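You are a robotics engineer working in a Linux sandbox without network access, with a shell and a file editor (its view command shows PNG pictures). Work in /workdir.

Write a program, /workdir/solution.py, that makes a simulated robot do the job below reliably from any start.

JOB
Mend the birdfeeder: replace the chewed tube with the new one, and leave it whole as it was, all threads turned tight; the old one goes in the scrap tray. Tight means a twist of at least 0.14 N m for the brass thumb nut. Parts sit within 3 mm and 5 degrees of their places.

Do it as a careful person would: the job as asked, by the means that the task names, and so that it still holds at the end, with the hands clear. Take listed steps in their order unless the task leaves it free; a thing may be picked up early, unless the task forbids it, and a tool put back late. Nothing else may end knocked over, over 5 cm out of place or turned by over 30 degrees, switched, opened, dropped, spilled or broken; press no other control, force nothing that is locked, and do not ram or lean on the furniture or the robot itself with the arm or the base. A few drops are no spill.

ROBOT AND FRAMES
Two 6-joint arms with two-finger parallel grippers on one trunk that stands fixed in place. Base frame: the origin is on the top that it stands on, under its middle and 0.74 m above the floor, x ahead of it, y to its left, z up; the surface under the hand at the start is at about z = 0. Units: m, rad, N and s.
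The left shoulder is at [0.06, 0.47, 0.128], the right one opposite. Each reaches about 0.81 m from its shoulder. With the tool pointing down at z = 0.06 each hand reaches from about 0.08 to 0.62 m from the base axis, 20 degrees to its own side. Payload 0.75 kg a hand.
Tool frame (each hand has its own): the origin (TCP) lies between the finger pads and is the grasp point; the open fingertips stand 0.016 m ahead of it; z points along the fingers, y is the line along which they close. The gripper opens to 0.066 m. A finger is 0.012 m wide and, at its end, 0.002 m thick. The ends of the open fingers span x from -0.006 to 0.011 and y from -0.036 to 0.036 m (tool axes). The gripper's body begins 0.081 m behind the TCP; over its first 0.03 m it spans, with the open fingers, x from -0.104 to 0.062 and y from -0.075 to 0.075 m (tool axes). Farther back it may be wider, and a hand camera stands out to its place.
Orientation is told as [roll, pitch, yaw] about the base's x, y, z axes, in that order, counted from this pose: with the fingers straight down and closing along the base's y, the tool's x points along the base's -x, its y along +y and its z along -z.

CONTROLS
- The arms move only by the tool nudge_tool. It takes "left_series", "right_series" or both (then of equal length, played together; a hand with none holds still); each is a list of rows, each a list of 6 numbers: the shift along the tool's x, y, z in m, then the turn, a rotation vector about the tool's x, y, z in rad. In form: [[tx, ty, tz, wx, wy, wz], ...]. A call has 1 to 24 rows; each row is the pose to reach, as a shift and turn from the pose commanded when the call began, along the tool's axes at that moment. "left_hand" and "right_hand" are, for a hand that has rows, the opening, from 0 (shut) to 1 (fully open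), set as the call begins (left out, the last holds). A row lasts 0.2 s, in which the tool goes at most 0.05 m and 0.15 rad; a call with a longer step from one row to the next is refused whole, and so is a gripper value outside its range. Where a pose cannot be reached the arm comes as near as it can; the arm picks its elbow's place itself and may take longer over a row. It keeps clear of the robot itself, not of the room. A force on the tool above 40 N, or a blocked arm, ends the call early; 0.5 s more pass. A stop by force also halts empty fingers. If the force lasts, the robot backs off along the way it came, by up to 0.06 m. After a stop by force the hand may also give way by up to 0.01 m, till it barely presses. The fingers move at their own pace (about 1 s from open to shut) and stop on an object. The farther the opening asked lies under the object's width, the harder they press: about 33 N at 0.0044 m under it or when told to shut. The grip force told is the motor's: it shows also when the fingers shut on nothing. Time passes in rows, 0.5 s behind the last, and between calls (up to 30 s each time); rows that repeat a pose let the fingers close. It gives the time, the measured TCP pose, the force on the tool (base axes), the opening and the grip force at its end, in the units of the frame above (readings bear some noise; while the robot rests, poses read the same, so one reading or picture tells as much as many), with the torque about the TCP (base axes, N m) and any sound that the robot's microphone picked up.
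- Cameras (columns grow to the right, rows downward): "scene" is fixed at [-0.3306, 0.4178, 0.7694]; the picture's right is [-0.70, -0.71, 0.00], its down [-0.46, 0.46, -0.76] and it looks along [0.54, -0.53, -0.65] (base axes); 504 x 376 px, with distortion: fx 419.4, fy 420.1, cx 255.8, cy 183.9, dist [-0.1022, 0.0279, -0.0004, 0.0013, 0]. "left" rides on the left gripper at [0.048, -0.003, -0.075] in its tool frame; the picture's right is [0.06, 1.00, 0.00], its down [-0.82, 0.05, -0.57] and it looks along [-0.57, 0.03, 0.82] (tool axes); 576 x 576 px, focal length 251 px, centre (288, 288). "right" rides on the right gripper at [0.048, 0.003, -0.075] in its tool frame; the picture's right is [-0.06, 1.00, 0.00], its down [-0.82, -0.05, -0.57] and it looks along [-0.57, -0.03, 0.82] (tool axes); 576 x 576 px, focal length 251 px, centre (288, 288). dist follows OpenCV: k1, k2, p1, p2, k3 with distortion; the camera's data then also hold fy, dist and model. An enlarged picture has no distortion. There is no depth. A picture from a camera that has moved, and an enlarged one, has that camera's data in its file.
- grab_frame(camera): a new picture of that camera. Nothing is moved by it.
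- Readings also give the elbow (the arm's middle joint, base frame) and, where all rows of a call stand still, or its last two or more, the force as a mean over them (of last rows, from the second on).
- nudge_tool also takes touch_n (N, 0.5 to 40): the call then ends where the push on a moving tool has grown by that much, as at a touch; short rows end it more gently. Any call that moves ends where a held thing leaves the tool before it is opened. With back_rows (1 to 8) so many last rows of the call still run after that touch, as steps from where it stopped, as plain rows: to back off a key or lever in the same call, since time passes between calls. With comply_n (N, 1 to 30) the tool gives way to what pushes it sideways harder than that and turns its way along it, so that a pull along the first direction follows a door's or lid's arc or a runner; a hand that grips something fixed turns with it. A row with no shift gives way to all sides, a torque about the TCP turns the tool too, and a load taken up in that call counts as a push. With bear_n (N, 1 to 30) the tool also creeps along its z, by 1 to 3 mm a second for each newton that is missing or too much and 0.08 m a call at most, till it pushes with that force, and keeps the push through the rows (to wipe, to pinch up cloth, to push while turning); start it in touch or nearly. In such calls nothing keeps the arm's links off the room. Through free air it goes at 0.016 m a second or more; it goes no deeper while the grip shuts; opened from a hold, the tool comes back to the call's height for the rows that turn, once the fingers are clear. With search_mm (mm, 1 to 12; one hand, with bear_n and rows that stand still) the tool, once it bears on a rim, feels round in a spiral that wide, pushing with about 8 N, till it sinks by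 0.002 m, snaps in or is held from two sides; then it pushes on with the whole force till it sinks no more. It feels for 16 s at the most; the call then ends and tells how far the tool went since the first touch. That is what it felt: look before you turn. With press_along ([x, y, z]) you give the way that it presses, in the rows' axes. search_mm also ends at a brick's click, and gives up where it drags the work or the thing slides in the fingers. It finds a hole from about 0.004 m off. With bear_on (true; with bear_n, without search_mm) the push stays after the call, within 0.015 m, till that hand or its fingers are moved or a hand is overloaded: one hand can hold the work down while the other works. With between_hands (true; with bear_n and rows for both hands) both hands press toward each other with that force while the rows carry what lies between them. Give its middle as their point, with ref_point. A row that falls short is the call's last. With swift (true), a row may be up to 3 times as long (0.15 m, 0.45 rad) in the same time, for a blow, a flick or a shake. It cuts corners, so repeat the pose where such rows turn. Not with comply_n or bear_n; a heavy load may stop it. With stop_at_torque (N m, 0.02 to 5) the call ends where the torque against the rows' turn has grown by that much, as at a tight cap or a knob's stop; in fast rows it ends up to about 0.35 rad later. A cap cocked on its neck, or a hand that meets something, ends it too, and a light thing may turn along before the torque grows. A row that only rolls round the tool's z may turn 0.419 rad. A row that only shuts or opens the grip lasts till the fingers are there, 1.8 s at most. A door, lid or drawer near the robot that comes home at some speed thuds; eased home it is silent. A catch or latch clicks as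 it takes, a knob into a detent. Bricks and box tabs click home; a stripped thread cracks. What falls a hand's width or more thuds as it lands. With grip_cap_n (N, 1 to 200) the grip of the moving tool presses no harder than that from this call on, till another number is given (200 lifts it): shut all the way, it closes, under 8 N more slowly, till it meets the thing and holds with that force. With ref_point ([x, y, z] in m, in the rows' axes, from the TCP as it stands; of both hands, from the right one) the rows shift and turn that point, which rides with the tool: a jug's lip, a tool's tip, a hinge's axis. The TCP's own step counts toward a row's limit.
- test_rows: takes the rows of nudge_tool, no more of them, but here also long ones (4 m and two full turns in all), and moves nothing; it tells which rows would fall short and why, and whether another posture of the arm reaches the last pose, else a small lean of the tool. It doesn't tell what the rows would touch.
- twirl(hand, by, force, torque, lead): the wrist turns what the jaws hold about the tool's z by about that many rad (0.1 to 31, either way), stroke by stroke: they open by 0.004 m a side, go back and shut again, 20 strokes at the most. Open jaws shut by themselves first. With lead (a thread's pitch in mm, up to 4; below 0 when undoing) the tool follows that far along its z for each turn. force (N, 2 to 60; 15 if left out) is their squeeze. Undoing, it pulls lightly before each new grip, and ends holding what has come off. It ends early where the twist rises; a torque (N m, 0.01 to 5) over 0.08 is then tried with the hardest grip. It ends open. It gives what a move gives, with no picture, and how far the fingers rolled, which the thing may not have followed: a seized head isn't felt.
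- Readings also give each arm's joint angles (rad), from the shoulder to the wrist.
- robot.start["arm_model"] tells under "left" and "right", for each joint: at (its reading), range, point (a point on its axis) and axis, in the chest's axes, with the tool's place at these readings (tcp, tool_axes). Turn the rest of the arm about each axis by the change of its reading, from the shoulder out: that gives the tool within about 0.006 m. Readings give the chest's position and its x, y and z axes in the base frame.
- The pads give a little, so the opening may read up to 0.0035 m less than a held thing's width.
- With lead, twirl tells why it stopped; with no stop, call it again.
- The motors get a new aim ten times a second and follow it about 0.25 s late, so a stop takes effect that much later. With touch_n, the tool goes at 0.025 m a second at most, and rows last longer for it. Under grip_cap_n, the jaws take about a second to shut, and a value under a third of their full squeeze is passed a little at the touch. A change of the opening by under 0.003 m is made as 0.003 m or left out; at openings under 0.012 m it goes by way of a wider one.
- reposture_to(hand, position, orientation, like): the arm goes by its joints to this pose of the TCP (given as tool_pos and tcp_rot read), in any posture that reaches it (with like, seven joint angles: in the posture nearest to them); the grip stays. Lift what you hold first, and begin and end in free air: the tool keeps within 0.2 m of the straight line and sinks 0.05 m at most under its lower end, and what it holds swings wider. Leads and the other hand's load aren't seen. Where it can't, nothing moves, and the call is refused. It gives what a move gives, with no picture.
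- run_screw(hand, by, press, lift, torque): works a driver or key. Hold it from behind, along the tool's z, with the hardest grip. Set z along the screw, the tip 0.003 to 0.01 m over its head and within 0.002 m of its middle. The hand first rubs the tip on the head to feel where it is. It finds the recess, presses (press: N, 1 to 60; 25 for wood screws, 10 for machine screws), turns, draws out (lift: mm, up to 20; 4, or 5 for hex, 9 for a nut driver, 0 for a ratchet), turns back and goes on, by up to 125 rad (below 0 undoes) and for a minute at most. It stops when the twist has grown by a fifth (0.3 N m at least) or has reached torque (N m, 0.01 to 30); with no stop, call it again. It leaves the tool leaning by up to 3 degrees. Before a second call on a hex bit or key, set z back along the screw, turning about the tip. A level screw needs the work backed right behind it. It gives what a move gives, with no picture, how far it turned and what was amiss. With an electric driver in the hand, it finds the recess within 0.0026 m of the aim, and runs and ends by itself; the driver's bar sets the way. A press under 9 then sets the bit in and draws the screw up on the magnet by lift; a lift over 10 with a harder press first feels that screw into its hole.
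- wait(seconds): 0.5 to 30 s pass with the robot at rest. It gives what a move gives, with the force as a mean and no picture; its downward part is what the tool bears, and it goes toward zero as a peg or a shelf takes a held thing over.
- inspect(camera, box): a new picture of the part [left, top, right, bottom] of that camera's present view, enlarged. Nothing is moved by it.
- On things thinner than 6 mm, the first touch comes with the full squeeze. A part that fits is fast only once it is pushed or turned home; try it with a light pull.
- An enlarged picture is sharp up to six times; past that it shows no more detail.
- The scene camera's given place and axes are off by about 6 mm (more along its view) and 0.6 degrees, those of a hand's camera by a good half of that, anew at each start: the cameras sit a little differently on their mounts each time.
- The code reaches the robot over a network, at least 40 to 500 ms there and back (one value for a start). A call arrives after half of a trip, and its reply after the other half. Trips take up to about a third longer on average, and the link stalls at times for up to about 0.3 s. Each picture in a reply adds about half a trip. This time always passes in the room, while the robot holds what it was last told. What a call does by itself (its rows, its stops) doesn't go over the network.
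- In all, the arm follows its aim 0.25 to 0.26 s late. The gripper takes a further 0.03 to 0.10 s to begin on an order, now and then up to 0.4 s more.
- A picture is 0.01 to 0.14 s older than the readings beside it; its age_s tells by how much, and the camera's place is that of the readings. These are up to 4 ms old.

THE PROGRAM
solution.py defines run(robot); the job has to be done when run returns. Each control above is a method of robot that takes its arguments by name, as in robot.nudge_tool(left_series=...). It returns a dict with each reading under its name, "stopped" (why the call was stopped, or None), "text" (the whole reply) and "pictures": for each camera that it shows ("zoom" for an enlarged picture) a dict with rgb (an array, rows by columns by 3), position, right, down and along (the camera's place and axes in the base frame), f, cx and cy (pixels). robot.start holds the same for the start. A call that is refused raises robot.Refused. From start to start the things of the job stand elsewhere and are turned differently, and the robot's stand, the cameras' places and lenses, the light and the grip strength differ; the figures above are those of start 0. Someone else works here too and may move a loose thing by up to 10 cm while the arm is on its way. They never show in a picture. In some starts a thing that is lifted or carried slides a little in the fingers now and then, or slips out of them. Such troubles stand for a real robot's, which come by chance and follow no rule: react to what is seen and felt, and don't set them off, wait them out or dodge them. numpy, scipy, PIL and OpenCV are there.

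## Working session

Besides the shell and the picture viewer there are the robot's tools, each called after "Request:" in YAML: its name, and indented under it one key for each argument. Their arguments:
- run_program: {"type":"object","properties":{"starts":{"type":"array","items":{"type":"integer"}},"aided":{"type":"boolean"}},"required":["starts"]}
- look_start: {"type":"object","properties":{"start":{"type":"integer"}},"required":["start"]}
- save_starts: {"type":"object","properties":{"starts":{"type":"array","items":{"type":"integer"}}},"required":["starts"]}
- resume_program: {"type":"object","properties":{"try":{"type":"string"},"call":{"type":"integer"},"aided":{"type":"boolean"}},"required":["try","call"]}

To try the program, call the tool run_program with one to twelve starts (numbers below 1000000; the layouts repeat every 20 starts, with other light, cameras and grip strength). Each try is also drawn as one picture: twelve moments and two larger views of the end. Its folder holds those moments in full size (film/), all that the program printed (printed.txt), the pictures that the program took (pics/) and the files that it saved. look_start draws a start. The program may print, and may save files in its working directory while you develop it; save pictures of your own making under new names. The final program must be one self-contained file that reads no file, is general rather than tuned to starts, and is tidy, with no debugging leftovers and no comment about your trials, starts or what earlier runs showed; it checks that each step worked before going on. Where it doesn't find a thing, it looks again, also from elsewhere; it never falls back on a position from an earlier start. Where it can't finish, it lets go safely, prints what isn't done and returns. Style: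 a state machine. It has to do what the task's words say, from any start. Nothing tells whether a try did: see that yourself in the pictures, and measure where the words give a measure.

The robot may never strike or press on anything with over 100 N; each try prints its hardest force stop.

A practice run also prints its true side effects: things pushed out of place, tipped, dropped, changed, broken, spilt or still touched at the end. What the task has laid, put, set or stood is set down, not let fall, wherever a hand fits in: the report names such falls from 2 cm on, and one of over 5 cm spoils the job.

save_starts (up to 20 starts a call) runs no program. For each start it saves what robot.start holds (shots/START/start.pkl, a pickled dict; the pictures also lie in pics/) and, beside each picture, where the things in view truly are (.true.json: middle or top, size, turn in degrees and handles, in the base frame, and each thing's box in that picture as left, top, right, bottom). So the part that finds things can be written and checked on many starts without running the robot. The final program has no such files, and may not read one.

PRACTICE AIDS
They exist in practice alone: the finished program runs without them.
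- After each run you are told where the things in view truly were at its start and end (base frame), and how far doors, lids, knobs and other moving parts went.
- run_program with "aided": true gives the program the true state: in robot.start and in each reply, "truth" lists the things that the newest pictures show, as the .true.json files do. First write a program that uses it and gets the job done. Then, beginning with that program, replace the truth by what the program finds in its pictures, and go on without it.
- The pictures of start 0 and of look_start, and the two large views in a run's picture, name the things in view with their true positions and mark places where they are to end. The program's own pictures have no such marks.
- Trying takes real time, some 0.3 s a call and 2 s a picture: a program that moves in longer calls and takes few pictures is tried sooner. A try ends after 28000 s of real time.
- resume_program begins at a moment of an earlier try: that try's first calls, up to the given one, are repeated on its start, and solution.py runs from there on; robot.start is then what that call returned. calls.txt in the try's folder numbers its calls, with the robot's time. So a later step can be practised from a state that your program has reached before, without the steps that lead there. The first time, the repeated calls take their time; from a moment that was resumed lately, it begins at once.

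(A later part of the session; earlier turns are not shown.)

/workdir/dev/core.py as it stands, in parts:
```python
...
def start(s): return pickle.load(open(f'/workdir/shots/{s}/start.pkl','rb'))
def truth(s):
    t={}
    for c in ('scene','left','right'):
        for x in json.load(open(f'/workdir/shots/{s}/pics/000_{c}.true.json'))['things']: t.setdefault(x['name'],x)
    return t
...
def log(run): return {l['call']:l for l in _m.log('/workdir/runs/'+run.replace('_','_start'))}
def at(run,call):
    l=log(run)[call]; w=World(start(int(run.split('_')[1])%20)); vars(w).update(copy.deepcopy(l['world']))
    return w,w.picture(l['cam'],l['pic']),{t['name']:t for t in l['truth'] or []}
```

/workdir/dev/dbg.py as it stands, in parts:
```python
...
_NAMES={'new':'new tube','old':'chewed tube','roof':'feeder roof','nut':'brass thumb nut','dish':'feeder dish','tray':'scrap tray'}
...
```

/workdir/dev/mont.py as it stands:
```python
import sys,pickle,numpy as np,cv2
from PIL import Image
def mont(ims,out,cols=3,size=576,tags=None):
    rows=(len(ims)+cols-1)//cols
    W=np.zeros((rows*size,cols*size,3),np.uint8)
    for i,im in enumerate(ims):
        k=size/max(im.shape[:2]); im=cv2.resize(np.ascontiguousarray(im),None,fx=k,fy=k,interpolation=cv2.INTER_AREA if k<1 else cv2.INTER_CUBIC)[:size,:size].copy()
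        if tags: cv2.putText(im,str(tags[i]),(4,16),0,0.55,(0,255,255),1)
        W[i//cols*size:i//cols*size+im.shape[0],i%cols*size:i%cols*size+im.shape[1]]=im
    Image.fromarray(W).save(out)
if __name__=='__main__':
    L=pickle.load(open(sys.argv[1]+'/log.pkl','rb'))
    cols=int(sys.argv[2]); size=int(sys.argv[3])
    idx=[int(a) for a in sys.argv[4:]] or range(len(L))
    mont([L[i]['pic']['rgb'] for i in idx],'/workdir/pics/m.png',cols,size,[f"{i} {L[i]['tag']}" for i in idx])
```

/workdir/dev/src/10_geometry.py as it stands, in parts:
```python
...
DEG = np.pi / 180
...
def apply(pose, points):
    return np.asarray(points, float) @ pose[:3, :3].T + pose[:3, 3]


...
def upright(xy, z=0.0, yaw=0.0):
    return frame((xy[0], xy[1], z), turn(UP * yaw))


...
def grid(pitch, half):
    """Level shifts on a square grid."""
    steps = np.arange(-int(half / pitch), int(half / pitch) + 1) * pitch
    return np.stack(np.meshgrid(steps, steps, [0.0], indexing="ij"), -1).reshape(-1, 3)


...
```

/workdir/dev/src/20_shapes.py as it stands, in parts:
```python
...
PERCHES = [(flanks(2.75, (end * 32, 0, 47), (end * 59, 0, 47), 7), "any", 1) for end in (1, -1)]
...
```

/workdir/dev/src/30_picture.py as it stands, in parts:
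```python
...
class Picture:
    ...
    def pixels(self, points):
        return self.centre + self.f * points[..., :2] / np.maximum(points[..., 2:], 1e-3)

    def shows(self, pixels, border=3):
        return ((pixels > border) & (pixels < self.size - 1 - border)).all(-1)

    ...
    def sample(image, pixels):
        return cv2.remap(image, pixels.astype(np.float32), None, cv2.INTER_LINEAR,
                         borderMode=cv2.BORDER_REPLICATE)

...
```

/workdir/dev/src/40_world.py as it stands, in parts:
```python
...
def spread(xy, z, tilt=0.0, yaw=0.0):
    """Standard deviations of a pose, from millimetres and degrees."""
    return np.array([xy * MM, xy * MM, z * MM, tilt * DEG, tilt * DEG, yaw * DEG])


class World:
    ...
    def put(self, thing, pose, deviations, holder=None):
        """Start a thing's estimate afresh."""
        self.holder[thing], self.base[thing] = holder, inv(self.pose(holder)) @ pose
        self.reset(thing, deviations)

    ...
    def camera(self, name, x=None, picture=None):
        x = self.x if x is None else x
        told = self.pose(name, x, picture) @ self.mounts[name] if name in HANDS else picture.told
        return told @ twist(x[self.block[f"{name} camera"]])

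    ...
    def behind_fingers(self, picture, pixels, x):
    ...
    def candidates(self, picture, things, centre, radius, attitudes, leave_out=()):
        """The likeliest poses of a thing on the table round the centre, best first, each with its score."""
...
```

```bash
cd /workdir/dev; cat src/50_robot.py; cat dbg.py mk.sh core.py n.sh m.py
```

```text
# ---------------------------------------------------------------- the robot

RUN_UP = np.array([0.015, -0.03, -0.03, -0.033, 0.022, 0.03])


class Trouble(Exception):
    """A step did not work. The message tells what is wrong."""


class Rig:
    """The robot's calls, with the readings and the pictures fed to the world."""

    def __init__(self, robot):
        self.robot, self.readings = robot, dict(robot.start)
        self.world = World(robot.start)
        self.whole = {camera: self.world.picture(camera, data) for camera, data in robot.start["pictures"].items()}
        self.arms = {hand: Arm(self, hand) for hand in HANDS}

    def call(self, control, **arguments):
        reply = getattr(self.robot, control)(**arguments)
        self.readings.update(reply)
        for hand in HANDS:
            if f"{hand}_tool_pos" in reply:
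                chain = self.world.chains[hand]
                tool = frame(reply[f"{hand}_tool_pos"], hand_axes(*reply[f"{hand}_tcp_rot"][::-1]))
                self.world.joints[hand] = chain.inverse(tool, np.array(reply[f"{hand}_joint angles"])[chain.live])
                self.world.gaps[hand] = reply[f"{hand}_finger_gap"]
        DEBUG.called(self, control, arguments, reply)
        return reply

    def picture(self, camera, centre=None, radius=0.0):
        """A new picture: the whole view, or the part that shows the given ball."""
        if centre is None:
            return self.world.picture(camera, self.call("grab_frame", camera=camera)["pictures"][camera])
        whole = self.whole[camera]
        eye = self.world.camera(camera, picture=None if camera in HANDS else whole)
        ball = centre + radius * unit(np.mgrid[-1:2, -1:2, -1:2].reshape(3, -1).T)
        pixels = np.clip(whole.pixels(apply(inv(eye), ball)), 0, whole.size)
        half = np.minimum(max(np.ptp(pixels, axis=0).max(), whole.size.max() / 5), whole.size) / 2
        middle = np.clip((pixels.min(0) + pixels.max(0)) / 2, half, whole.size - half)
        box = [int(round(value)) for value in (*(middle - half), *(middle + half))]
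        return self.world.picture(camera, self.call("inspect", camera=camera, box=box)["pictures"]["zoom"])


class Arm:
    """Moves one hand to true poses, through the arm's errors and the play that friction gives it."""

    def __init__(self, rig, hand):
        self.rig, self.world, self.hand = rig, rig.world, hand
        self.chain = self.world.chains[hand]
        self.strain = np.zeros(6)

    @property
    def joints(self):
        return self.world.joints[self.hand]

    @property
    def pose(self):
        return self.world.pose(self.hand)

    @property
    def gap(self):
        return self.world.gaps[self.hand]

    def facing(self, position):
        """The hand's yaw at that place with the wrist unturned."""
        return heading(position[:2] - self.chain.shoulder[:2])

    def over(self, position, roll=0.0, tilt=0.0):
        """The pose at that place with the fingers tilted away from the shoulder and the wrist rolled."""
        return frame(position, hand_axes(self.facing(position), -tilt) @ turn(UP * roll))

    def wrist(self, pose):
        return apply(pose, (0, 0, -0.2)) - self.chain.shoulder

    def play_limits(self, joints):
        """Where each joint rests, from its aim, after it has turned up and after it has turned down."""
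        stretch = norm(self.wrist(self.chain.forward(joints)[0])[:2]) - 0.35
        return (1e-3 * np.array([-3, -0.7 + 25 * stretch, 1.5, -1.8, -4.5, -3.5]),
                1e-3 * np.array([1.1, 32 + 103 * stretch, 17, 2, 3, 3.2]))

    def balance(self, joints):
        """The play at which friction bears nothing."""
        up, down = self.play_limits(joints)
        return up + (down - up) * (0.5, 0.58, 0.55, 0.5, 0.5, 0.5)

    def joints_for(self, pose, near=None):
        """The readings at which the hand truly has this pose, or None if it is out of reach."""
        joints = self.chain.inverse(pose, self.joints if near is None else near)
        if norm(self.wrist(pose)) > 0.585 or norm(untwist(inv(pose) @ self.chain.forward(joints)[0])) > 1e-3:
            return None
        return joints - self.world.joint_error(self.hand, joints)

    def path(self, *goals, step=0.03):
        """The joint readings along straight lines through the goals."""
        path, pose = [self.joints], self.pose
        for goal in goals:
            way = untwist(inv(pose) @ goal)
            count = int(max(norm(way[:3]) / step, norm(way[3:]) / 0.125)) + 1
            for i in range(count):
                path.append(self.joints_for(between(pose, goal, (i + 1) / count), path[-1]))
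                if path[-1] is None:
                    raise Trouble(f"the {self.hand} hand cannot reach its goal")
            pose = goal
        return path[1:]

    def move(self, *goals, step=0.03, **options):
        return self.follow(self.path(*goals, step=step), **options)

    def follow(self, path, gap=None, bear=False, **options):
        """Pass through these joint readings, taking up the play wherever a joint starts or turns round.

        The aim ends in the middle of the play, where the arm does not creep, unless it is to bear on.
        """
        reached = self.joints
        play = self.balance(reached) + self.strain
        marks = [reached - play]
        for joints in path:
            going = abs(joints - reached) > 7e-4
            play = np.where(going, np.where(joints > reached, *self.play_limits(joints)), play)
            reached = np.where(going, joints, reached)
            marks.append(reached - play)
        if not bear:
            marks += marks[-1:] * min(len(path), 2) + [reached - self.balance(reached)]
        aims = [self.chain.forward(marks[0])[0]]
        for mark in marks[1:]:
            last, aim = aims[-1], self.chain.forward(mark)[0]
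            way = untwist(inv(last) @ aim)
            count = int(max(norm(way[:3]) / 0.048, norm(way[3:]) / 0.145)) + 1
            aims += [between(last, aim, (i + 1) / count) for i in range(count)]
        stopped = None
        while len(aims) > 1 and not stopped:
            count = len(aims) - 1 if len(aims) <= 25 else min(24, len(aims) - 9)
            stopped = self.rows([untwist(inv(aims[0]) @ aim) for aim in aims[1:count + 1]], gap, **options)
            aims = aims[count:]
        self.strain = np.zeros(6)
        if bear and not stopped:
            self.strain[:5] = (self.joints - marks[-1] - self.balance(self.joints))[:5]
        return stopped

    def ease(self):
        """Stop bearing on."""
        self.follow([])

    def settle(self, goal, point=(0, 0, 0), tolerance=0.9 * MM, tries=5):
        """Come down on the goal until that point of the tool's frame rests at its place.

        Joints that hardly turn stick and jump, so every joint is given a run-up.
        """
        for _ in range(tries):
            joints = self.path(goal)[-1]
            self.follow([joints + share * RUN_UP for share in np.linspace(1, 0, 8)])
            miss = apply(self.pose, point) - apply(goal, point)
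            DEBUG.note("   miss", miss * 1e3)
            if norm(miss * (1, 1, 0.5)) < tolerance:
                break
            tolerance *= 1.15

    def rows(self, rows, gap=None, **options):
        """Play rows as they are."""
        if gap is not None:
            options[f"{self.hand}_hand"] = min(gap / WIDE_OPEN, 1.0)
        options[f"{self.hand}_series"] = np.round(rows, 6).tolist()
        return self.rig.call("nudge_tool", **options)["stopped"]

    def roll(self, angle, step=0.4, **options):
        """Turn about the fingers' direction; a positive angle screws down."""
        count = int(abs(angle) / step) + 1
        return self.rows([[0, 0, 0, 0, 0, angle * (i + 1) / count] for i in range(count)], **options)

    def grip(self, gap, force=200):
        """Set the fingers, wait for them and give the opening they came to."""
        self.rows(np.zeros((2, 6)), gap, grip_cap_n=force)
        return self.gap


import pickle
np.set_printoptions(precision=4, suppress=True, linewidth=220)
_NAMES={'new':'new tube','old':'chewed tube','roof':'feeder roof','nut':'brass thumb nut','dish':'feeder dish','tray':'scrap tray'}
class _Debug:
    def __init__(s): s.ims=[]; s.tags=[]; s.save=False; s.n=0; s.verbose=False; s.tag=''; s.truth={}; s.calls=0; s.lines=[]; s.log=[]; s.t=0
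    def note(s,*a):
        s.lines.append(' '.join(str(np.round(x,1)) if isinstance(x,np.ndarray) else f'{x:.3f}' if isinstance(x,float) else str(x) for x in a))
        if s.save: open('notes.txt','a').write(s.lines[-1]+'\n')
        elif s.verbose: print(s.lines[-1])
    def say(s,*a):
        s.note(*a)
        if not s.verbose: print(s.lines[-1])
    def true(s,n):
        t=s.truth.get(_NAMES[n])
        return f"{n}:{[round(v*1e3) for v in t['centre']]} y{t.get('yaw')} t{t.get('tilt')}" if t else n+':?'
    def called(s,rig,control,arguments,reply):
        s.calls+=1; s.t=reply.get('time_s',s.t)
        for t in reply.get('truth') or []: s.truth[t['name']]=t
        if 'camera' in arguments:
            pic=dict(list(reply['pictures'].values())[0]); pic['jpg']=cv2.imencode('.jpg',pic.pop('rgb'),[1,97,cv2.IMWRITE_JPEG_SAMPLING_FACTOR,cv2.IMWRITE_JPEG_SAMPLING_FACTOR_444])[1]
            w=rig.world
            if s.save: pickle.dump(dict(call=s.calls,tag=s.tag,cam=arguments['camera'],pic=pic,truth=reply.get('truth'),world={k:v for k,v in vars(w).items() if k!='chains'}),open('log.pkl','ab'))
            s.note(f'#{s.calls}',control,arguments)
            return
        for h in HANDS:
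            if arguments.get('hand')==h or h+'_series' in arguments:
                s.note(f'#{s.calls} t{s.t}',control,h,{k:(len(v) if 'series' in k else round(v,3) if isinstance(v,float) else v) for k,v in arguments.items()},'p',rig.world.pose(h)[:3,3]*1e3,'roll',float(rig.world.joints[h][5]),'F',reply[h+'_force'],'T',reply[h+'_ft_torque'],'gap',f"{reply[h+'_finger_gap']*1e3:.1f}",reply[h+'_gripper_force'],'STOP '+str(reply['stopped']) if reply['stopped'] else '')
        extra=[l for l in reply['text'].split('\n') if not l.startswith(('left_','right_','left joints allow','right joints allow','time_s','chest'))]
        if extra: s.note('      text:',' | '.join(extra)[:600])
    def matched(s,picture,edges,chosen,found,shares):
        im=np.clip(255*(picture.rgb/255)**.8,0,255).astype(np.uint8).copy()
        px=np.concatenate([e['pixels'] for e in edges])
        for p,f in zip(px,found): cv2.circle(im,(int(round(p[0]*8)),int(round(p[1]*8))),12,(0,255,255) if f else (255,0,255),-1,cv2.LINE_AA,3)
        tag=f"{s.n} #{s.calls} {s.tag} "+' '.join(f'{k}:{v:.2f}' for k,v in shares.items())
        s.note('   match',picture.camera,tag)
        if s.save:
            cv2.putText(im,tag,(4,16),0,.6,(255,255,0)); cv2.imwrite(f'fit{s.n:03d}.jpg',im[...,::-1])
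        else: s.ims.append(im); s.tags.append(tag)
        s.n+=1
DEBUG=_Debug()
#!/bin/bash
cat /workdir/dev/src/[1-5]*.py /workdir/dev/dbg.py /workdir/dev/$1 > /workdir/solution.py; python3 -m py_compile /workdir/solution.py && rm -rf /workdir/__pycache__
import glob as _g
for _f in sorted(_g.glob('/workdir/dev/src/*.py'))+['/workdir/dev/dbg.py']: exec(compile(open(_f).read(),_f,'exec'))
from mont import mont
import json,time,sys
def start(s): return pickle.load(open(f'/workdir/shots/{s}/start.pkl','rb'))
def truth(s):
    t={}
    for c in ('scene','left','right'):
        for x in json.load(open(f'/workdir/shots/{s}/pics/000_{c}.true.json'))['things']: t.setdefault(x['name'],x)
    return t
def show(idx=None,cols=4,size=480):
    idx=range(len(DEBUG.ims)) if idx is None else idx
    mont([DEBUG.ims[i] for i in idx],'/workdir/pics/m.png',cols,size,[DEBUG.tags[i] for i in idx])
import m as _m, functools, copy
@functools.cache
def log(run): return {l['call']:l for l in _m.log('/workdir/runs/'+run.replace('_','_start'))}
def at(run,call):
    l=log(run)[call]; w=World(start(int(run.split('_')[1])%20)); vars(w).update(copy.deepcopy(l['world']))
    return w,w.picture(l['cam'],l['pic']),{t['name']:t for t in l['truth'] or []}
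#!/bin/bash
# n.sh run from to [width]
sed "s/nudge_tool //; s/'left_series'/n/; s/'right_series'/n/; s/'grip_cap_n': 200, //; s/'\(left\|right\)_hand'/g/; s/, /,/g; s/  */ /g; s/'//g" /workdir/runs/${1/_/_start}/notes.txt | awk -v a=$2 -v b=$3 '/^#[0-9]/{n=substr($1,2)+0} n>=a&&n<=b' | cut -c1-${4:-140}
# m.py run cols size [f|p] idx...   (f: fit overlays, p: raw pictures by call number)
import sys,glob,pickle,cv2
from mont import mont
def log(run):
    f=open(run+'/log.pkl','rb'); L=[]
    while True:
        try: l=pickle.load(f)
        except EOFError: return L
        l['pic']['rgb']=cv2.imdecode(l['pic']['jpg'],1); L.append(l)
if __name__=='__main__':
    run=glob.glob('/workdir/runs/'+sys.argv[1].replace('_','_start'))[0]; idx=[]
    for a in sys.argv[5:]: idx+=list(range(int(a.split(':')[0]),int(a.split(':')[-1])+1))
    if sys.argv[4]=='f':
        fs=sorted(glob.glob(run+'/fit*.jpg')); ims=[cv2.imread(fs[i])[...,::-1] for i in idx or range(len(fs)) if i<len(fs)]; tags=None
    else:
        L=[l for l in log(run) if not idx or l['call'] in idx]; ims=[l['pic']['rgb'] for l in L]; tags=[f"#{l['call']} {l['cam']} {l['tag']}" for l in L]
    mont(ims,'/workdir/pics/m.png',int(sys.argv[2]),int(sys.argv[3]),tags)
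```

```bash
cd /workdir/dev; cat e4.py; echo ------; cat e6.py | cut -c1-220; echo -----; cat e7.py
```

```text
def run(robot):
    DEBUG.save=True
    rig=Rig(robot); w=rig.world
    for t in robot.start['truth']: DEBUG.truth[t['name']]=t
    F=np.array(DEBUG.truth['feeder roof']['centre'])*[1,1,0]
    w.put('dish',upright(F),spread(5,0.2))
    w.put('old',upright(F,.006),spread(1,.2),'dish')
    w.put('roof',upright(F,.119),spread(.5,.3,.1),'dish')
    w.put('nut',upright(F,.165),spread(.3,.3,.1),'dish')
    N,T=rig.arms['left'],rig.arms['right']
    T.move(T.over(np.array([.2,-.25,.25])))
    w.see(rig.picture('right',T.pose[:3,3],.05),'right')
    def tr(tag,n='nut'): DEBUG.say(tag,'#',DEBUG.calls,DEBUG.true(n),DEBUG.true('dish'),N.pose[:3,3]*1e3,'Fz',rig.readings['left_force'][2],'Tz',rig.readings['left_ft_torque'][2],'gap',N.gap*1e3)
    def look(a,r=.115,z=.1,th=('dish','roof','nut')): return w.see(rig.picture(a.hand,w.pose('dish')[:3,3]+UP*z,r),*th)
    P=lambda n:w.pose(n)[:3,3]
    T.move(T.over(F+[0,-.14,.24])); look(T)
    T.move(T.over(F+[0,-.22,.19],0,.5)); look(T)
    N.move(N.over(F+[0,.14,.28]))
    w.see(rig.picture('left',N.pose[:3,3],.05),'left')
    look(N)
    N.move(N.over(F+[0,.04,.25])); look(N)
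    N.move(N.over(P('nut')+UP*.065,-1.5),gap=.04); look(N,.08,.14)
    N.move(N.over(P('nut')+UP*.045,.5)); look(N,.08,.14)
    N.settle(N.over(P('nut')+UP*.0225,.5)); look(N,.08,.14); tr('open')
    #(left_series=[[0,0,0,0,0,a] for a in (.5,1,1.5,2,2.4,0,-1,-2,-3,-3.4)])['text'])
    for i in range(10):
        N.grip(0)
        if i==0: N.move(raised(N.pose,-.008),step=.004,bear=True); tr('press'); N.roll(-.5,.1); tr('loose'); N.ease()
        N.roll(-np.pi+.5*(i==0)); tr('turn')
        if i in(9,): rig.picture('right',P('nut')+UP*.01,.03)
        if i==9: break
        N.grip(.038); N.roll(np.pi)
    N.move(raised(N.pose,.03)); tr('lift'); rig.picture('right',P('nut')+UP*.02,.04); rig.picture('left',P('nut'),.05)
    N.roll(2.6); rig.picture('left',P('nut'),.05)
    del w.holder['nut']; assert N.gap<.026
    S=np.array([.02,.13,0]); N.move(N.over(S+UP*.22),N.over(S+UP*.04)); N.move(N.over(S+UP*.016),step=.005); tr('down'); N.grip(.05); N.move(N.over(S+UP*.06)); rig.picture('left',S,.05); tr('left')
    N.move(N.over(S+UP*.22),N.over(P('roof')+UP*.1)); w.loosen('dish',spread(3,0)); w.loosen('roof',spread(1,0)); look(N,.08,.14,('roof','dish')); rig.picture('left',P('roof')+UP*.046,.025)
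    N.settle(N.over(P('roof')+UP*.051)); N.grip(0); tr('roof','roof')
    for z in (.02,.05):
        N.move(raised(N.pose,z),step=.01); tr('lift','roof'); rig.picture('right',P('roof')+UP*.04,.08)
    rig.picture('left'); T.move(T.over(F+[0,-.19,.1],0,.6)); rig.picture('right',P('roof')+UP*.06,.07)
    S=np.array([.29,.19,0]); N.move(N.over(S+UP*.24),N.over(S+UP*.07)); N.move(N.over(S+UP*.049),step=.005); tr('down','roof'); N.grip(.066); N.move(N.over(S+UP*.24)); tr('left','roof')
    for d in ([0,.1,.22],[0,.03,.22],[0,0,.2],[0,0,.16]):
        N.move(N.over(P('dish')+d)); rig.picture('left',P('dish')+UP*.09,.1)
    N.move(raised(N.pose,.06)); S=np.array(DEBUG.truth['new tube']['centre'])*[1,1,0]
    for d in ([0,.08,.22],[0,0,.2],[0,0,.16]):
        N.move(N.over(S+d)); rig.picture('left',S+UP*.06,.08)
------


import base64,zlib
ST,WS=pickle.loads(zlib.decompress(base64.b64decode(b'eJzs13mcjuX+OPCxhlKo0K4NFWUPM92PlB4ZqSStDoOHGYZhZmyVrZKlQepJ0qa0q6joYKb7kdKKLKEihNKhk3ZL22/MDEd1Tt/f75/f9/zxfr/m9cz9XJ9r/dzXdd8zo8reu61CUpHh8bp5h+XkZg0YEOsZ75BXNjc2ND

def run(robot):
    DEBUG.save=True
    print(list(robot.start))
    r0=robot.start
    class R:
        start=ST
        def __getattr__(s,k): return getattr(robot,k)
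    rig=Rig(R()); w=rig.world; vars(w).update(WS); rig.call('wait',seconds=.5)
    N,T=rig.arms['left'],rig.arms['right']; c=N.chain
    def tr(tag,n='nut'): DEBUG.say(tag,DEBUG.calls,DEBUG.true(n),DEBUG.true('dish'),N.pose[:3,3]*1e3,'r',float(N.joints[5]),'Fz %.0f Tz %.2f'%(rig.readings['left_force'][2],rig.readings['left_ft_torque'][2]),rig.readings
    DEBUG.say('runup',untwist(inv(c.forward(N.joints)[0])@c.forward(N.joints+RUN_UP)[0])*1e3)
    H=N.pose; F=w.pose('dish')[:3,3]; tr('start')
    N.move(raised(H,.05)); T.move(T.over(F+[0,-.17,.1],0,.6)); rig.picture('right',F+UP*.225,.025); T.move(T.over(F+[0,-.2,.17],0,.5))
    for d in (2,3.5,5):
        G=frame([d*MM,0,0])@H
        N.settle(raised(G,.006)); tr('over'); N.move(raised(G,-.004),step=.002,bear=True); tr('down'); N.move(raised(G,.02)); tr('up')
        H=frame([DEBUG.truth['feeder dish']['centre'][0]-DEBUG.truth['brass thumb nut']['centre'][0],DEBUG.truth['feeder dish']['centre'][1]-DEBUG.truth['brass thumb nut']['centre'][1],H[2,3]-N.pose[2,3]])@N.pose
    N.settle(raised(H,.006)); N.move(raised(H,-.003),step=.002,bear=True); tr('on')
    for i in range(12):
        st=N.roll(np.pi,.25,stop_at_torque=.08); tr('turn'); N.ease()
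        if st: break
        N.grip(.038); N.roll(-np.pi); N.grip(0); N.move(raised(N.pose,-.003),bear=True)
    N.move(raised(N.pose,-.01),step=.004,bear=True); tr('press')
    for i in range(14): N.roll(.06); tr('t')
-----


def run(robot):
    DEBUG.save=True
    rig=Rig(robot); w=rig.world
    for h,s in(('left',1),('right',-1)):
        a=rig.arms[h]; a.move(a.over(np.array([.27,.42*s,.31]))); w.see(rig.picture(h,a.pose[:3,3],.05),h); rig.picture(h)
    rig.picture('scene')
    for h,s in(('left',1),('right',-1)):
        a=rig.arms[h]; a.move(a.over(np.array([.12,.27*s,.3]))); rig.picture(h)
```

```bash
cd /workdir/dev; python3 - <<'E'
from core import *
ims=[];tags=[]
for s in (0,4):
    st=start(s)
    for c in ('scene','left','right'): ims.append(st['pictures'][c]['rgb']); tags.append(f'{s} start {c}')
    L=log(f'012_{s}')
    for c in (7,3,6,9,11): ims.append(L[c]['pic']['rgb']); tags.append(f'{s} #{c} {L[c]["cam"]}')
mont(ims,'/workdir/pics/m.png',4,480,tags)
E
```

```text
(no output)
```

View /workdir/pics/m.png

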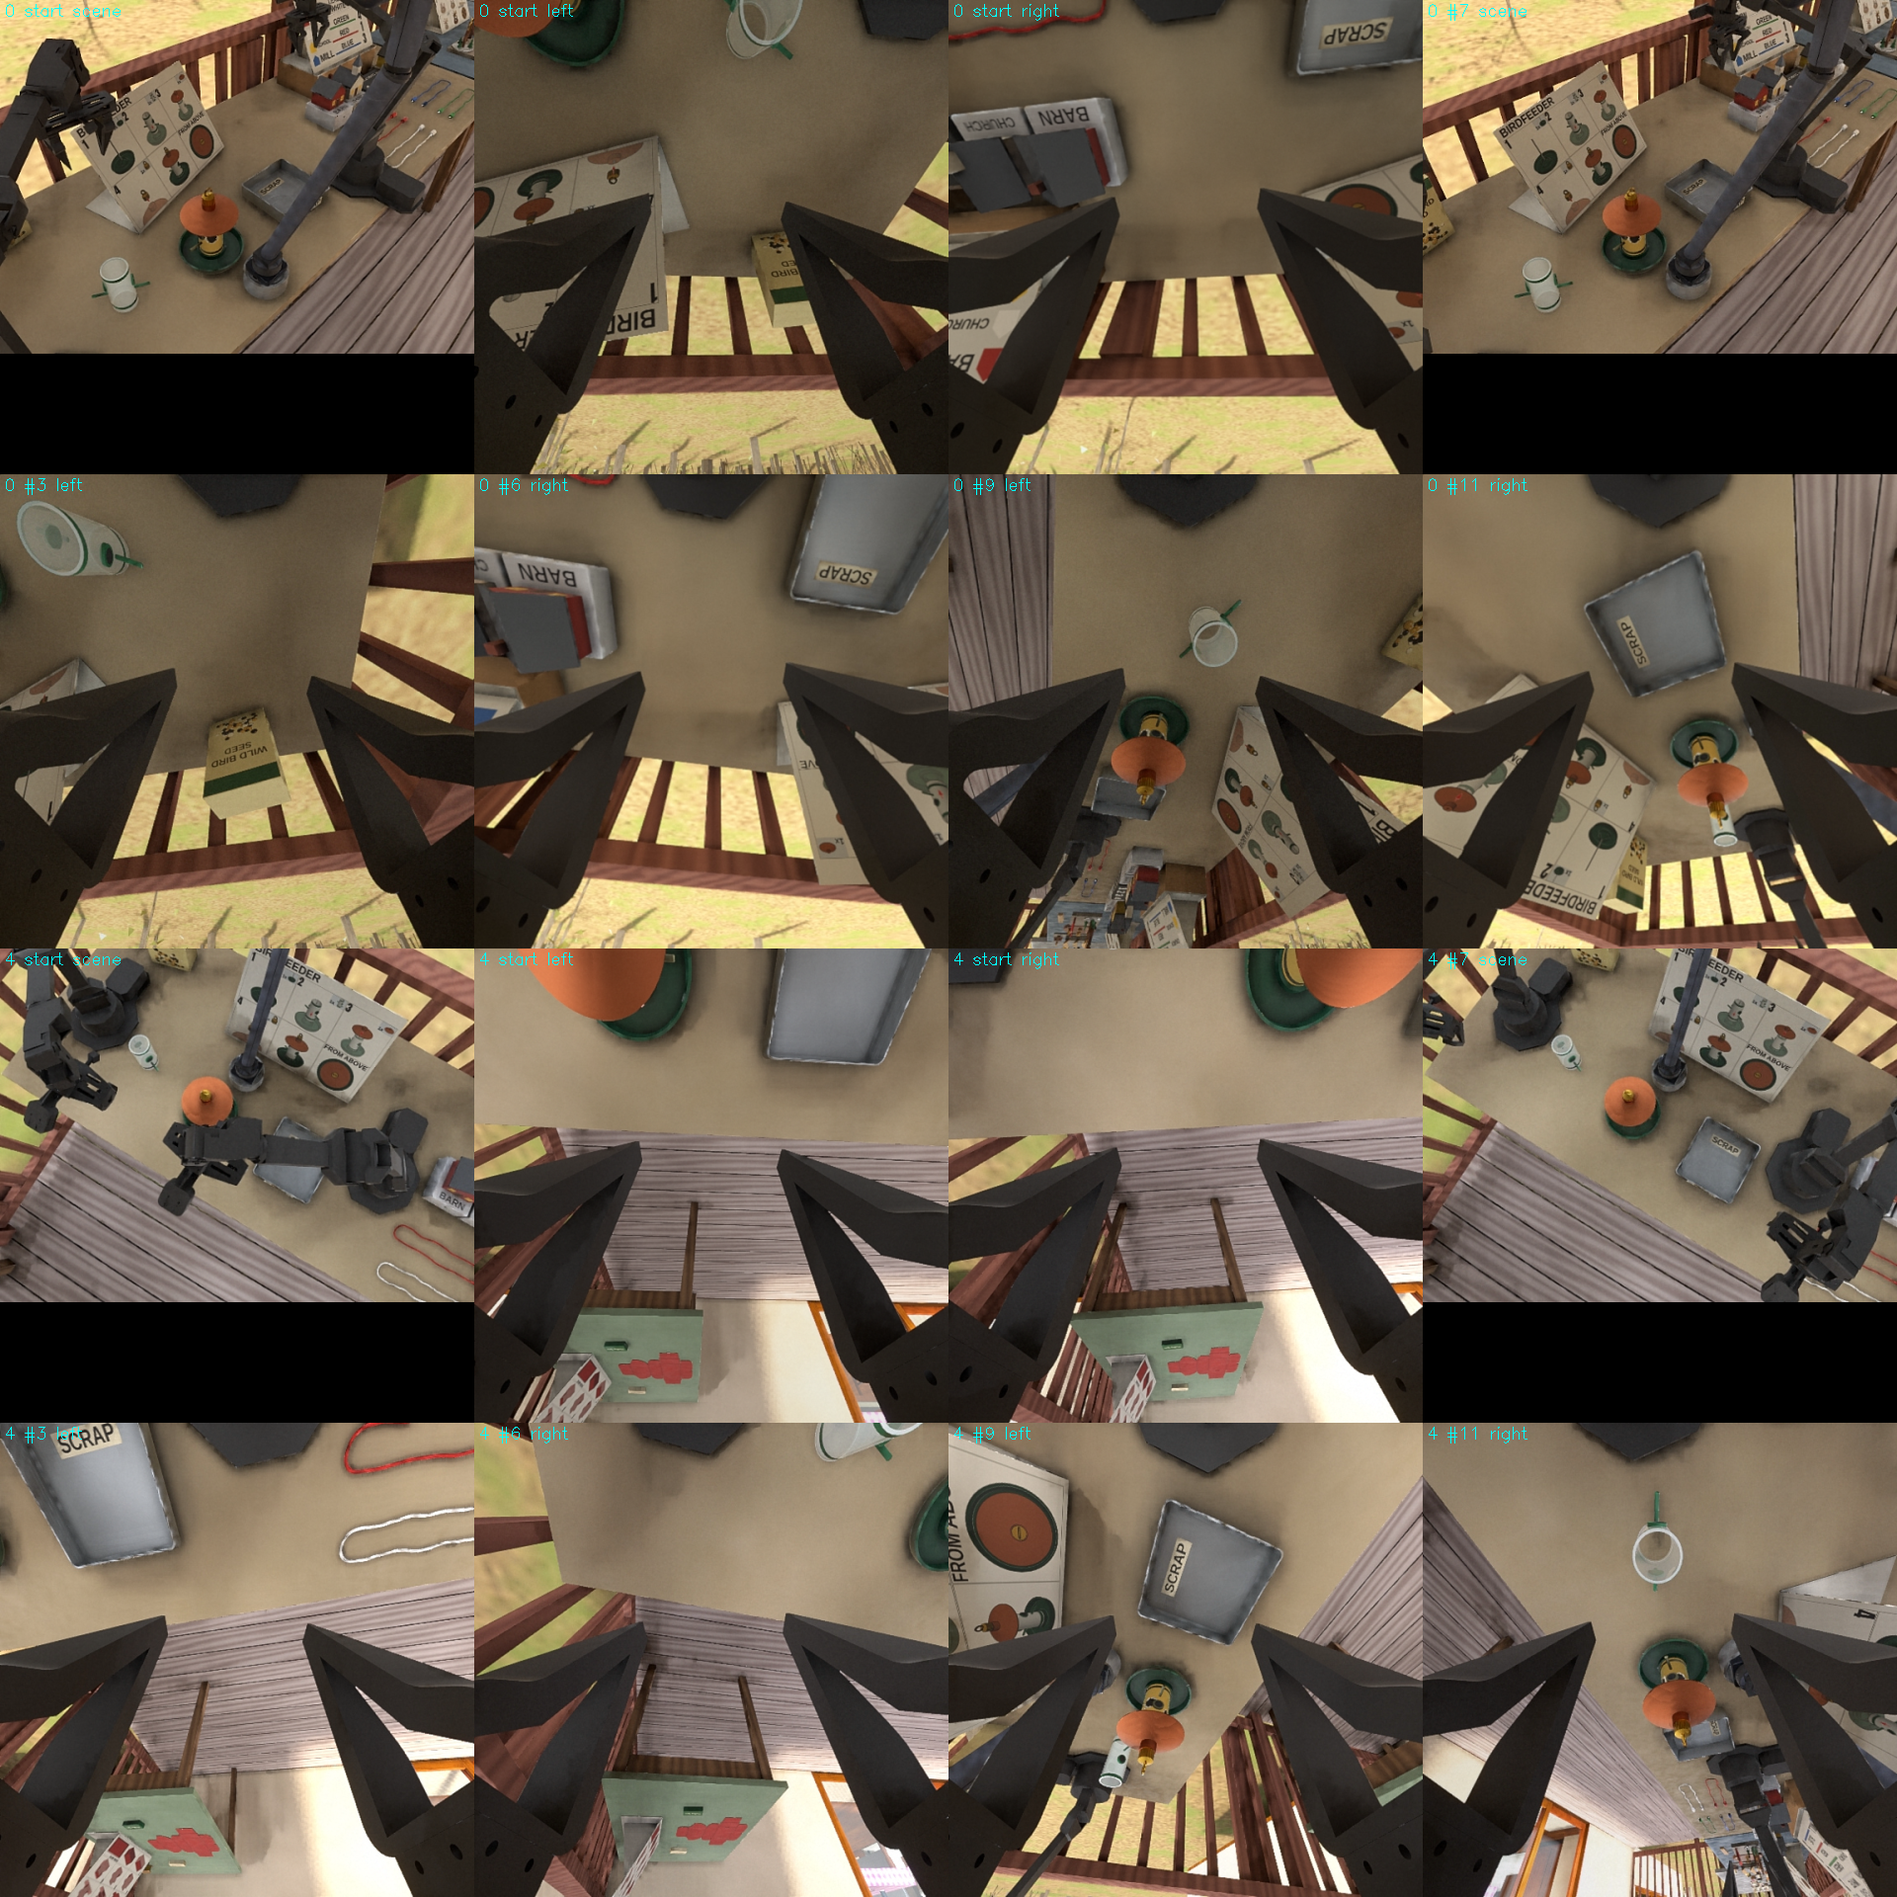

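```bash
cd /workdir/dev; cat > s1.py <<'E'
from core import *
def feeder(w):
    w.put('dish',upright((0,0)),spread(5,0.2))
    w.put('old',upright((0,0),.006),spread(1,.2),'dish')
    w.put('roof',upright((0,0),.119),spread(.5,.3,.1),'dish')
    w.put('nut',upright((0,0),.165),spread(.3,.3,.1),'dish')
for s in list(range(11))+[19]:
    T=truth(s); out=f'{s}'
    for call in (9,11,7):
        w,p,t=at(f'012_{s}',call); T.update(t)
        def rep(c,name):
            tr=np.array(T[_NAMES[name]]['centre'])[:2]
            return f' {name} '+(f'{c[0][0]:.2f}/{c[1][0] if len(c)>1 else 0:.2f} e{norm(c[0][1][:2,3]-tr)*1e3:.0f}')
        t0=time.time()
        c=w.candidates(p,['new'],np.array([.2,0,0]),.5,[np.eye(4)],PERCHES); out+=' |'+rep(c,'new'); t1=time.time()
        c=w.candidates(p,['tray'],np.array([.2,0,0]),.45,[upright((0,0),0,a*DEG) for a in range(-40,50,10)]); out+=rep(c,'tray'); t2=time.time()
        feeder(w)
        c=w.candidates(p,['dish','roof'],np.array([.2,0,0]),.3,[np.eye(4)]); out+=rep(c,'dish'); t3=time.time()
    print(out, '%.1f %.1f %.1f'%(t1-t0,t2-t1,t3-t2))
E
python3 s1.py
```

```text
Traceback (most recent call last):
  File "/workdir/dev/s1.py", line 15, in <module>
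    c=w.candidates(p,['new'],np.array([.2,0,0]),.5,[np.eye(4)],PERCHES); out+=' |'+rep(c,'new'); t1=time.time()
                                                                                   ~~~^^^^^^^^^
  File "/workdir/dev/s1.py", line 12, in rep
    tr=np.array(T[_NAMES[name]]['centre'])[:2]
                  ^^^^^^
NameError: name '_NAMES' is not defined
```

```bash
cd /workdir/dev; grep -q '^NAMES=' core.py || echo 'NAMES=_NAMES' >> core.py; sed -i 's/_NAMES/NAMES/' s1.py; python3 s1.py
```

```text
0 | new 0.55/0.29 e13 tray 0.70/0.55 e45 dish 0.79/0.33 e21 | new 0.47/0.28 e56 tray 0.79/0.42 e14 dish 0.80/0.34 e28 | new 0.41/0.25 e12 tray 0.60/0.45 e0 dish 0.77/0.29 e11 1.1 1.3 0.8
1 | new 0.54/0.29 e14 tray 0.62/0.45 e50 dish 0.77/0.32 e20 | new 0.36/0.27 e23 tray 0.84/0.51 e0 dish 0.73/0.34 e14 | new 0.47/0.27 e13 tray 0.59/0.52 e14 dish 0.72/0.29 e16 1.1 1.2 0.8
2 | new 0.45/0.22 e17 tray 0.54/0.49 e32 dish 0.74/0.31 e18 | new 0.34/0.28 e33 tray 0.80/0.43 e22 dish 0.60/0.37 e32 | new 0.29/0.23 e5 tray 0.76/0.48 e0 dish 0.78/0.27 e5 1.2 1.4 0.8
3 | new 0.43/0.24 e5 tray 0.62/0.50 e22 dish 0.82/0.33 e10 | new 0.34/0.27 e35 tray 0.85/0.41 e30 dish 0.66/0.42 e35 | new 0.46/0.27 e3 tray 0.63/0.48 e14 dish 0.76/0.31 e5 1.0 1.2 0.8
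4 | new 0.47/0.27 e17 tray 0.86/0.40 e10 dish 0.77/0.42 e11 | new 0.73/0.28 e19 tray 0.51/0.49 e30 dish 0.65/0.37 e28 | new 0.31/0.28 e23 tray 0.82/0.38 e14 dish 0.72/0.23 e18 1.0 1.2 0.7
5 | new 0.40/0.24 e17 tray 0.63/0.54 e14 dish 0.73/0.39 e10 | new 0.36/0.29 e76 tray 0.72/0.40 e41 dish 0.54/0.29 e66 | new 0.44/0.26 e11 tray 0.54/0.42 e10 dish 0.80/0.33 e11 0.9 1.1 0.7
6 | new 0.55/0.25 e17 tray 0.62/0.48 e32 dish 0.76/0.33 e21 | new 0.35/0.22 e36 tray 0.85/0.48 e22 dish 0.57/0.28 e22 | new 0.27/0.25 e354 tray 0.55/0.48 e14 dish 0.79/0.34 e14 1.1 1.3 0.7
7 | new 0.46/0.22 e19 tray 0.55/0.53 e20 dish 0.76/0.33 e29 | new 0.46/0.25 e29 tray 0.81/0.41 e14 dish 0.77/0.35 e16 | new 0.25/0.25 e14 tray 0.70/0.45 e14 dish 0.79/0.30 e16 1.3 1.4 0.9
8 | new 0.68/0.26 e9 tray 0.82/0.55 e28 dish 0.74/0.27 e11 | new 0.49/0.27 e92 tray 0.82/0.47 e32 dish 0.75/0.38 e43 | new 0.27/0.26 e245 tray 0.53/0.51 e20 dish 0.62/0.29 e29 1.2 1.4 0.9
9 | new 0.52/0.24 e4 tray 0.65/0.49 e22 dish 0.79/0.44 e7 | new 0.39/0.37 e24 tray 0.84/0.41 e0 dish 0.73/0.36 e20 | new 0.28/0.26 e12 tray 0.62/0.47 e0 dish 0.77/0.36 e10 1.2 1.4 0.8
10 | new 0.78/0.31 e14 tray 0.65/0.52 e20 dish 0.77/0.42 e16 | new 0.39/0.24 e56 tray 0.79/0.40 e22 dish 0.79/0.42 e28 | new 0.34/0.26 e13 tray 0.57/0.37 e20 dish 0.77/0.33 e18 1.2 1.5 0.9
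19 | new 0.29/0.29 e340 tray 0.84/0.47 e32 dish 0.73/0.40 e32 | new 0.42/0.25 e28 tray 0.45/0.41 e32 dish 0.61/0.28 e32 | new 0.42/0.28 e18 tray 0.44/0.42 e576 dish 0.79/0.31 e22 1.1 1.4 0.8
```

```bash
cd /workdir/dev; grep -h match /workdir/runs/012_start*/notes.txt | awk '{print $NF}' | tr '\n' ' '; echo; cat > s2.py <<'E'
from core import *
for s in range(20):
    t=truth(s); c=np.array(t['new tube']['centre']) if 'new tube' in t else np.zeros(3); print(s,c[:2],round(norm(c[:2]-[.06,.47*np.sign(c[1])]),3),end=' | ')
CELLS=grid(0.005,0.72); n=int(np.sqrt(len(CELLS))); CELLS=CELLS.reshape(n,n,3)
def bare(w,p):
    seen=apply(inv(w.camera(p.camera,picture=p)),CELLS); px=p.pixels(seen)
    vis=p.shows(px)&(seen[...,2]>.05)&~w.behind_fingers(p,px,w.x)
    logs=cv2.GaussianBlur(p.channels['any']/.7,(0,0),1.2)
    rough=cv2.morphologyEx(logs,cv2.MORPH_GRADIENT,np.ones((3,3))).max(2)
    col=p.sample(logs,px); r=p.sample(rough,px)
    near=vis&(r<.06)&(abs(CELLS[...,0]-.17)<.15)&(abs(CELLS[...,1])<.55)
    d=col-np.median(col[near],0); L=d.mean(2); ch=norm(d-L[...,None],axis=2)
    ok=vis&(r<.06)&(ch<.07)&(L>-.5)&(L<.3)
    im=p.sample(p.rgb,px)*vis[...,None]; im[ok]=im[ok]*[.6,1.3,.6]
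    return ok,np.clip(im,0,255).astype(np.uint8)[::-1,::-1][20:180]
ims=[]
for s in (0,1,2,4,5,8,19):
    row=[]
    for call in ((3,9,7) if s not in(4,19) else (6,11,7)):
        w,p,t=at(f'012_{s}',call); row.append(bare(w,p)[1])
    ims.append(np.hstack(row))
cv2.imwrite('/workdir/pics/m.png',cv2.resize(np.vstack(ims),None,fx=1.5,fy=1.5)[...,::-1])
E
python3 s2.py
```

```text
left:1.00 right:0.96 left:1.00 right:1.00 left:1.00 right:1.00 left:1.00 right:0.92 left:1.00 right:0.98 left:1.00 right:0.98 left:1.00 right:0.98 left:1.00 right:0.96 left:1.00 right:0.98 left:1.00 right:1.00 left:1.00 right:1.00 left:1.00 right:1.00 
0 [0.173 0.26 ] 0.238 | 1 [0.239 0.269] 0.269 | 2 [0.132 0.183] 0.296 | 3 [0.252 0.225] 0.311 | 4 [ 0.107 -0.271] 0.204 | 5 [0.212 0.237] 0.278 | 6 [0.209 0.198] 0.31 | 7 [0.217 0.278] 0.248 | 8 [0.071 0.273] 0.197 | 9 [0.08  0.189] 0.282 | 10 [0.109 0.312] 0.165 | 11 [0.072 0.181] 0.289 | 12 [0.153 0.238] 0.25 | 13 [0.16  0.242] 0.249 | 14 [0.11  0.213] 0.262 | 15 [0.073 0.232] 0.238 | 16 [0.176 0.176] 0.316 | 17 [0.087 0.207] 0.264 | 18 [0.064 0.228] 0.242 | 19 [ 0.274 -0.235] 0.318 | 
```

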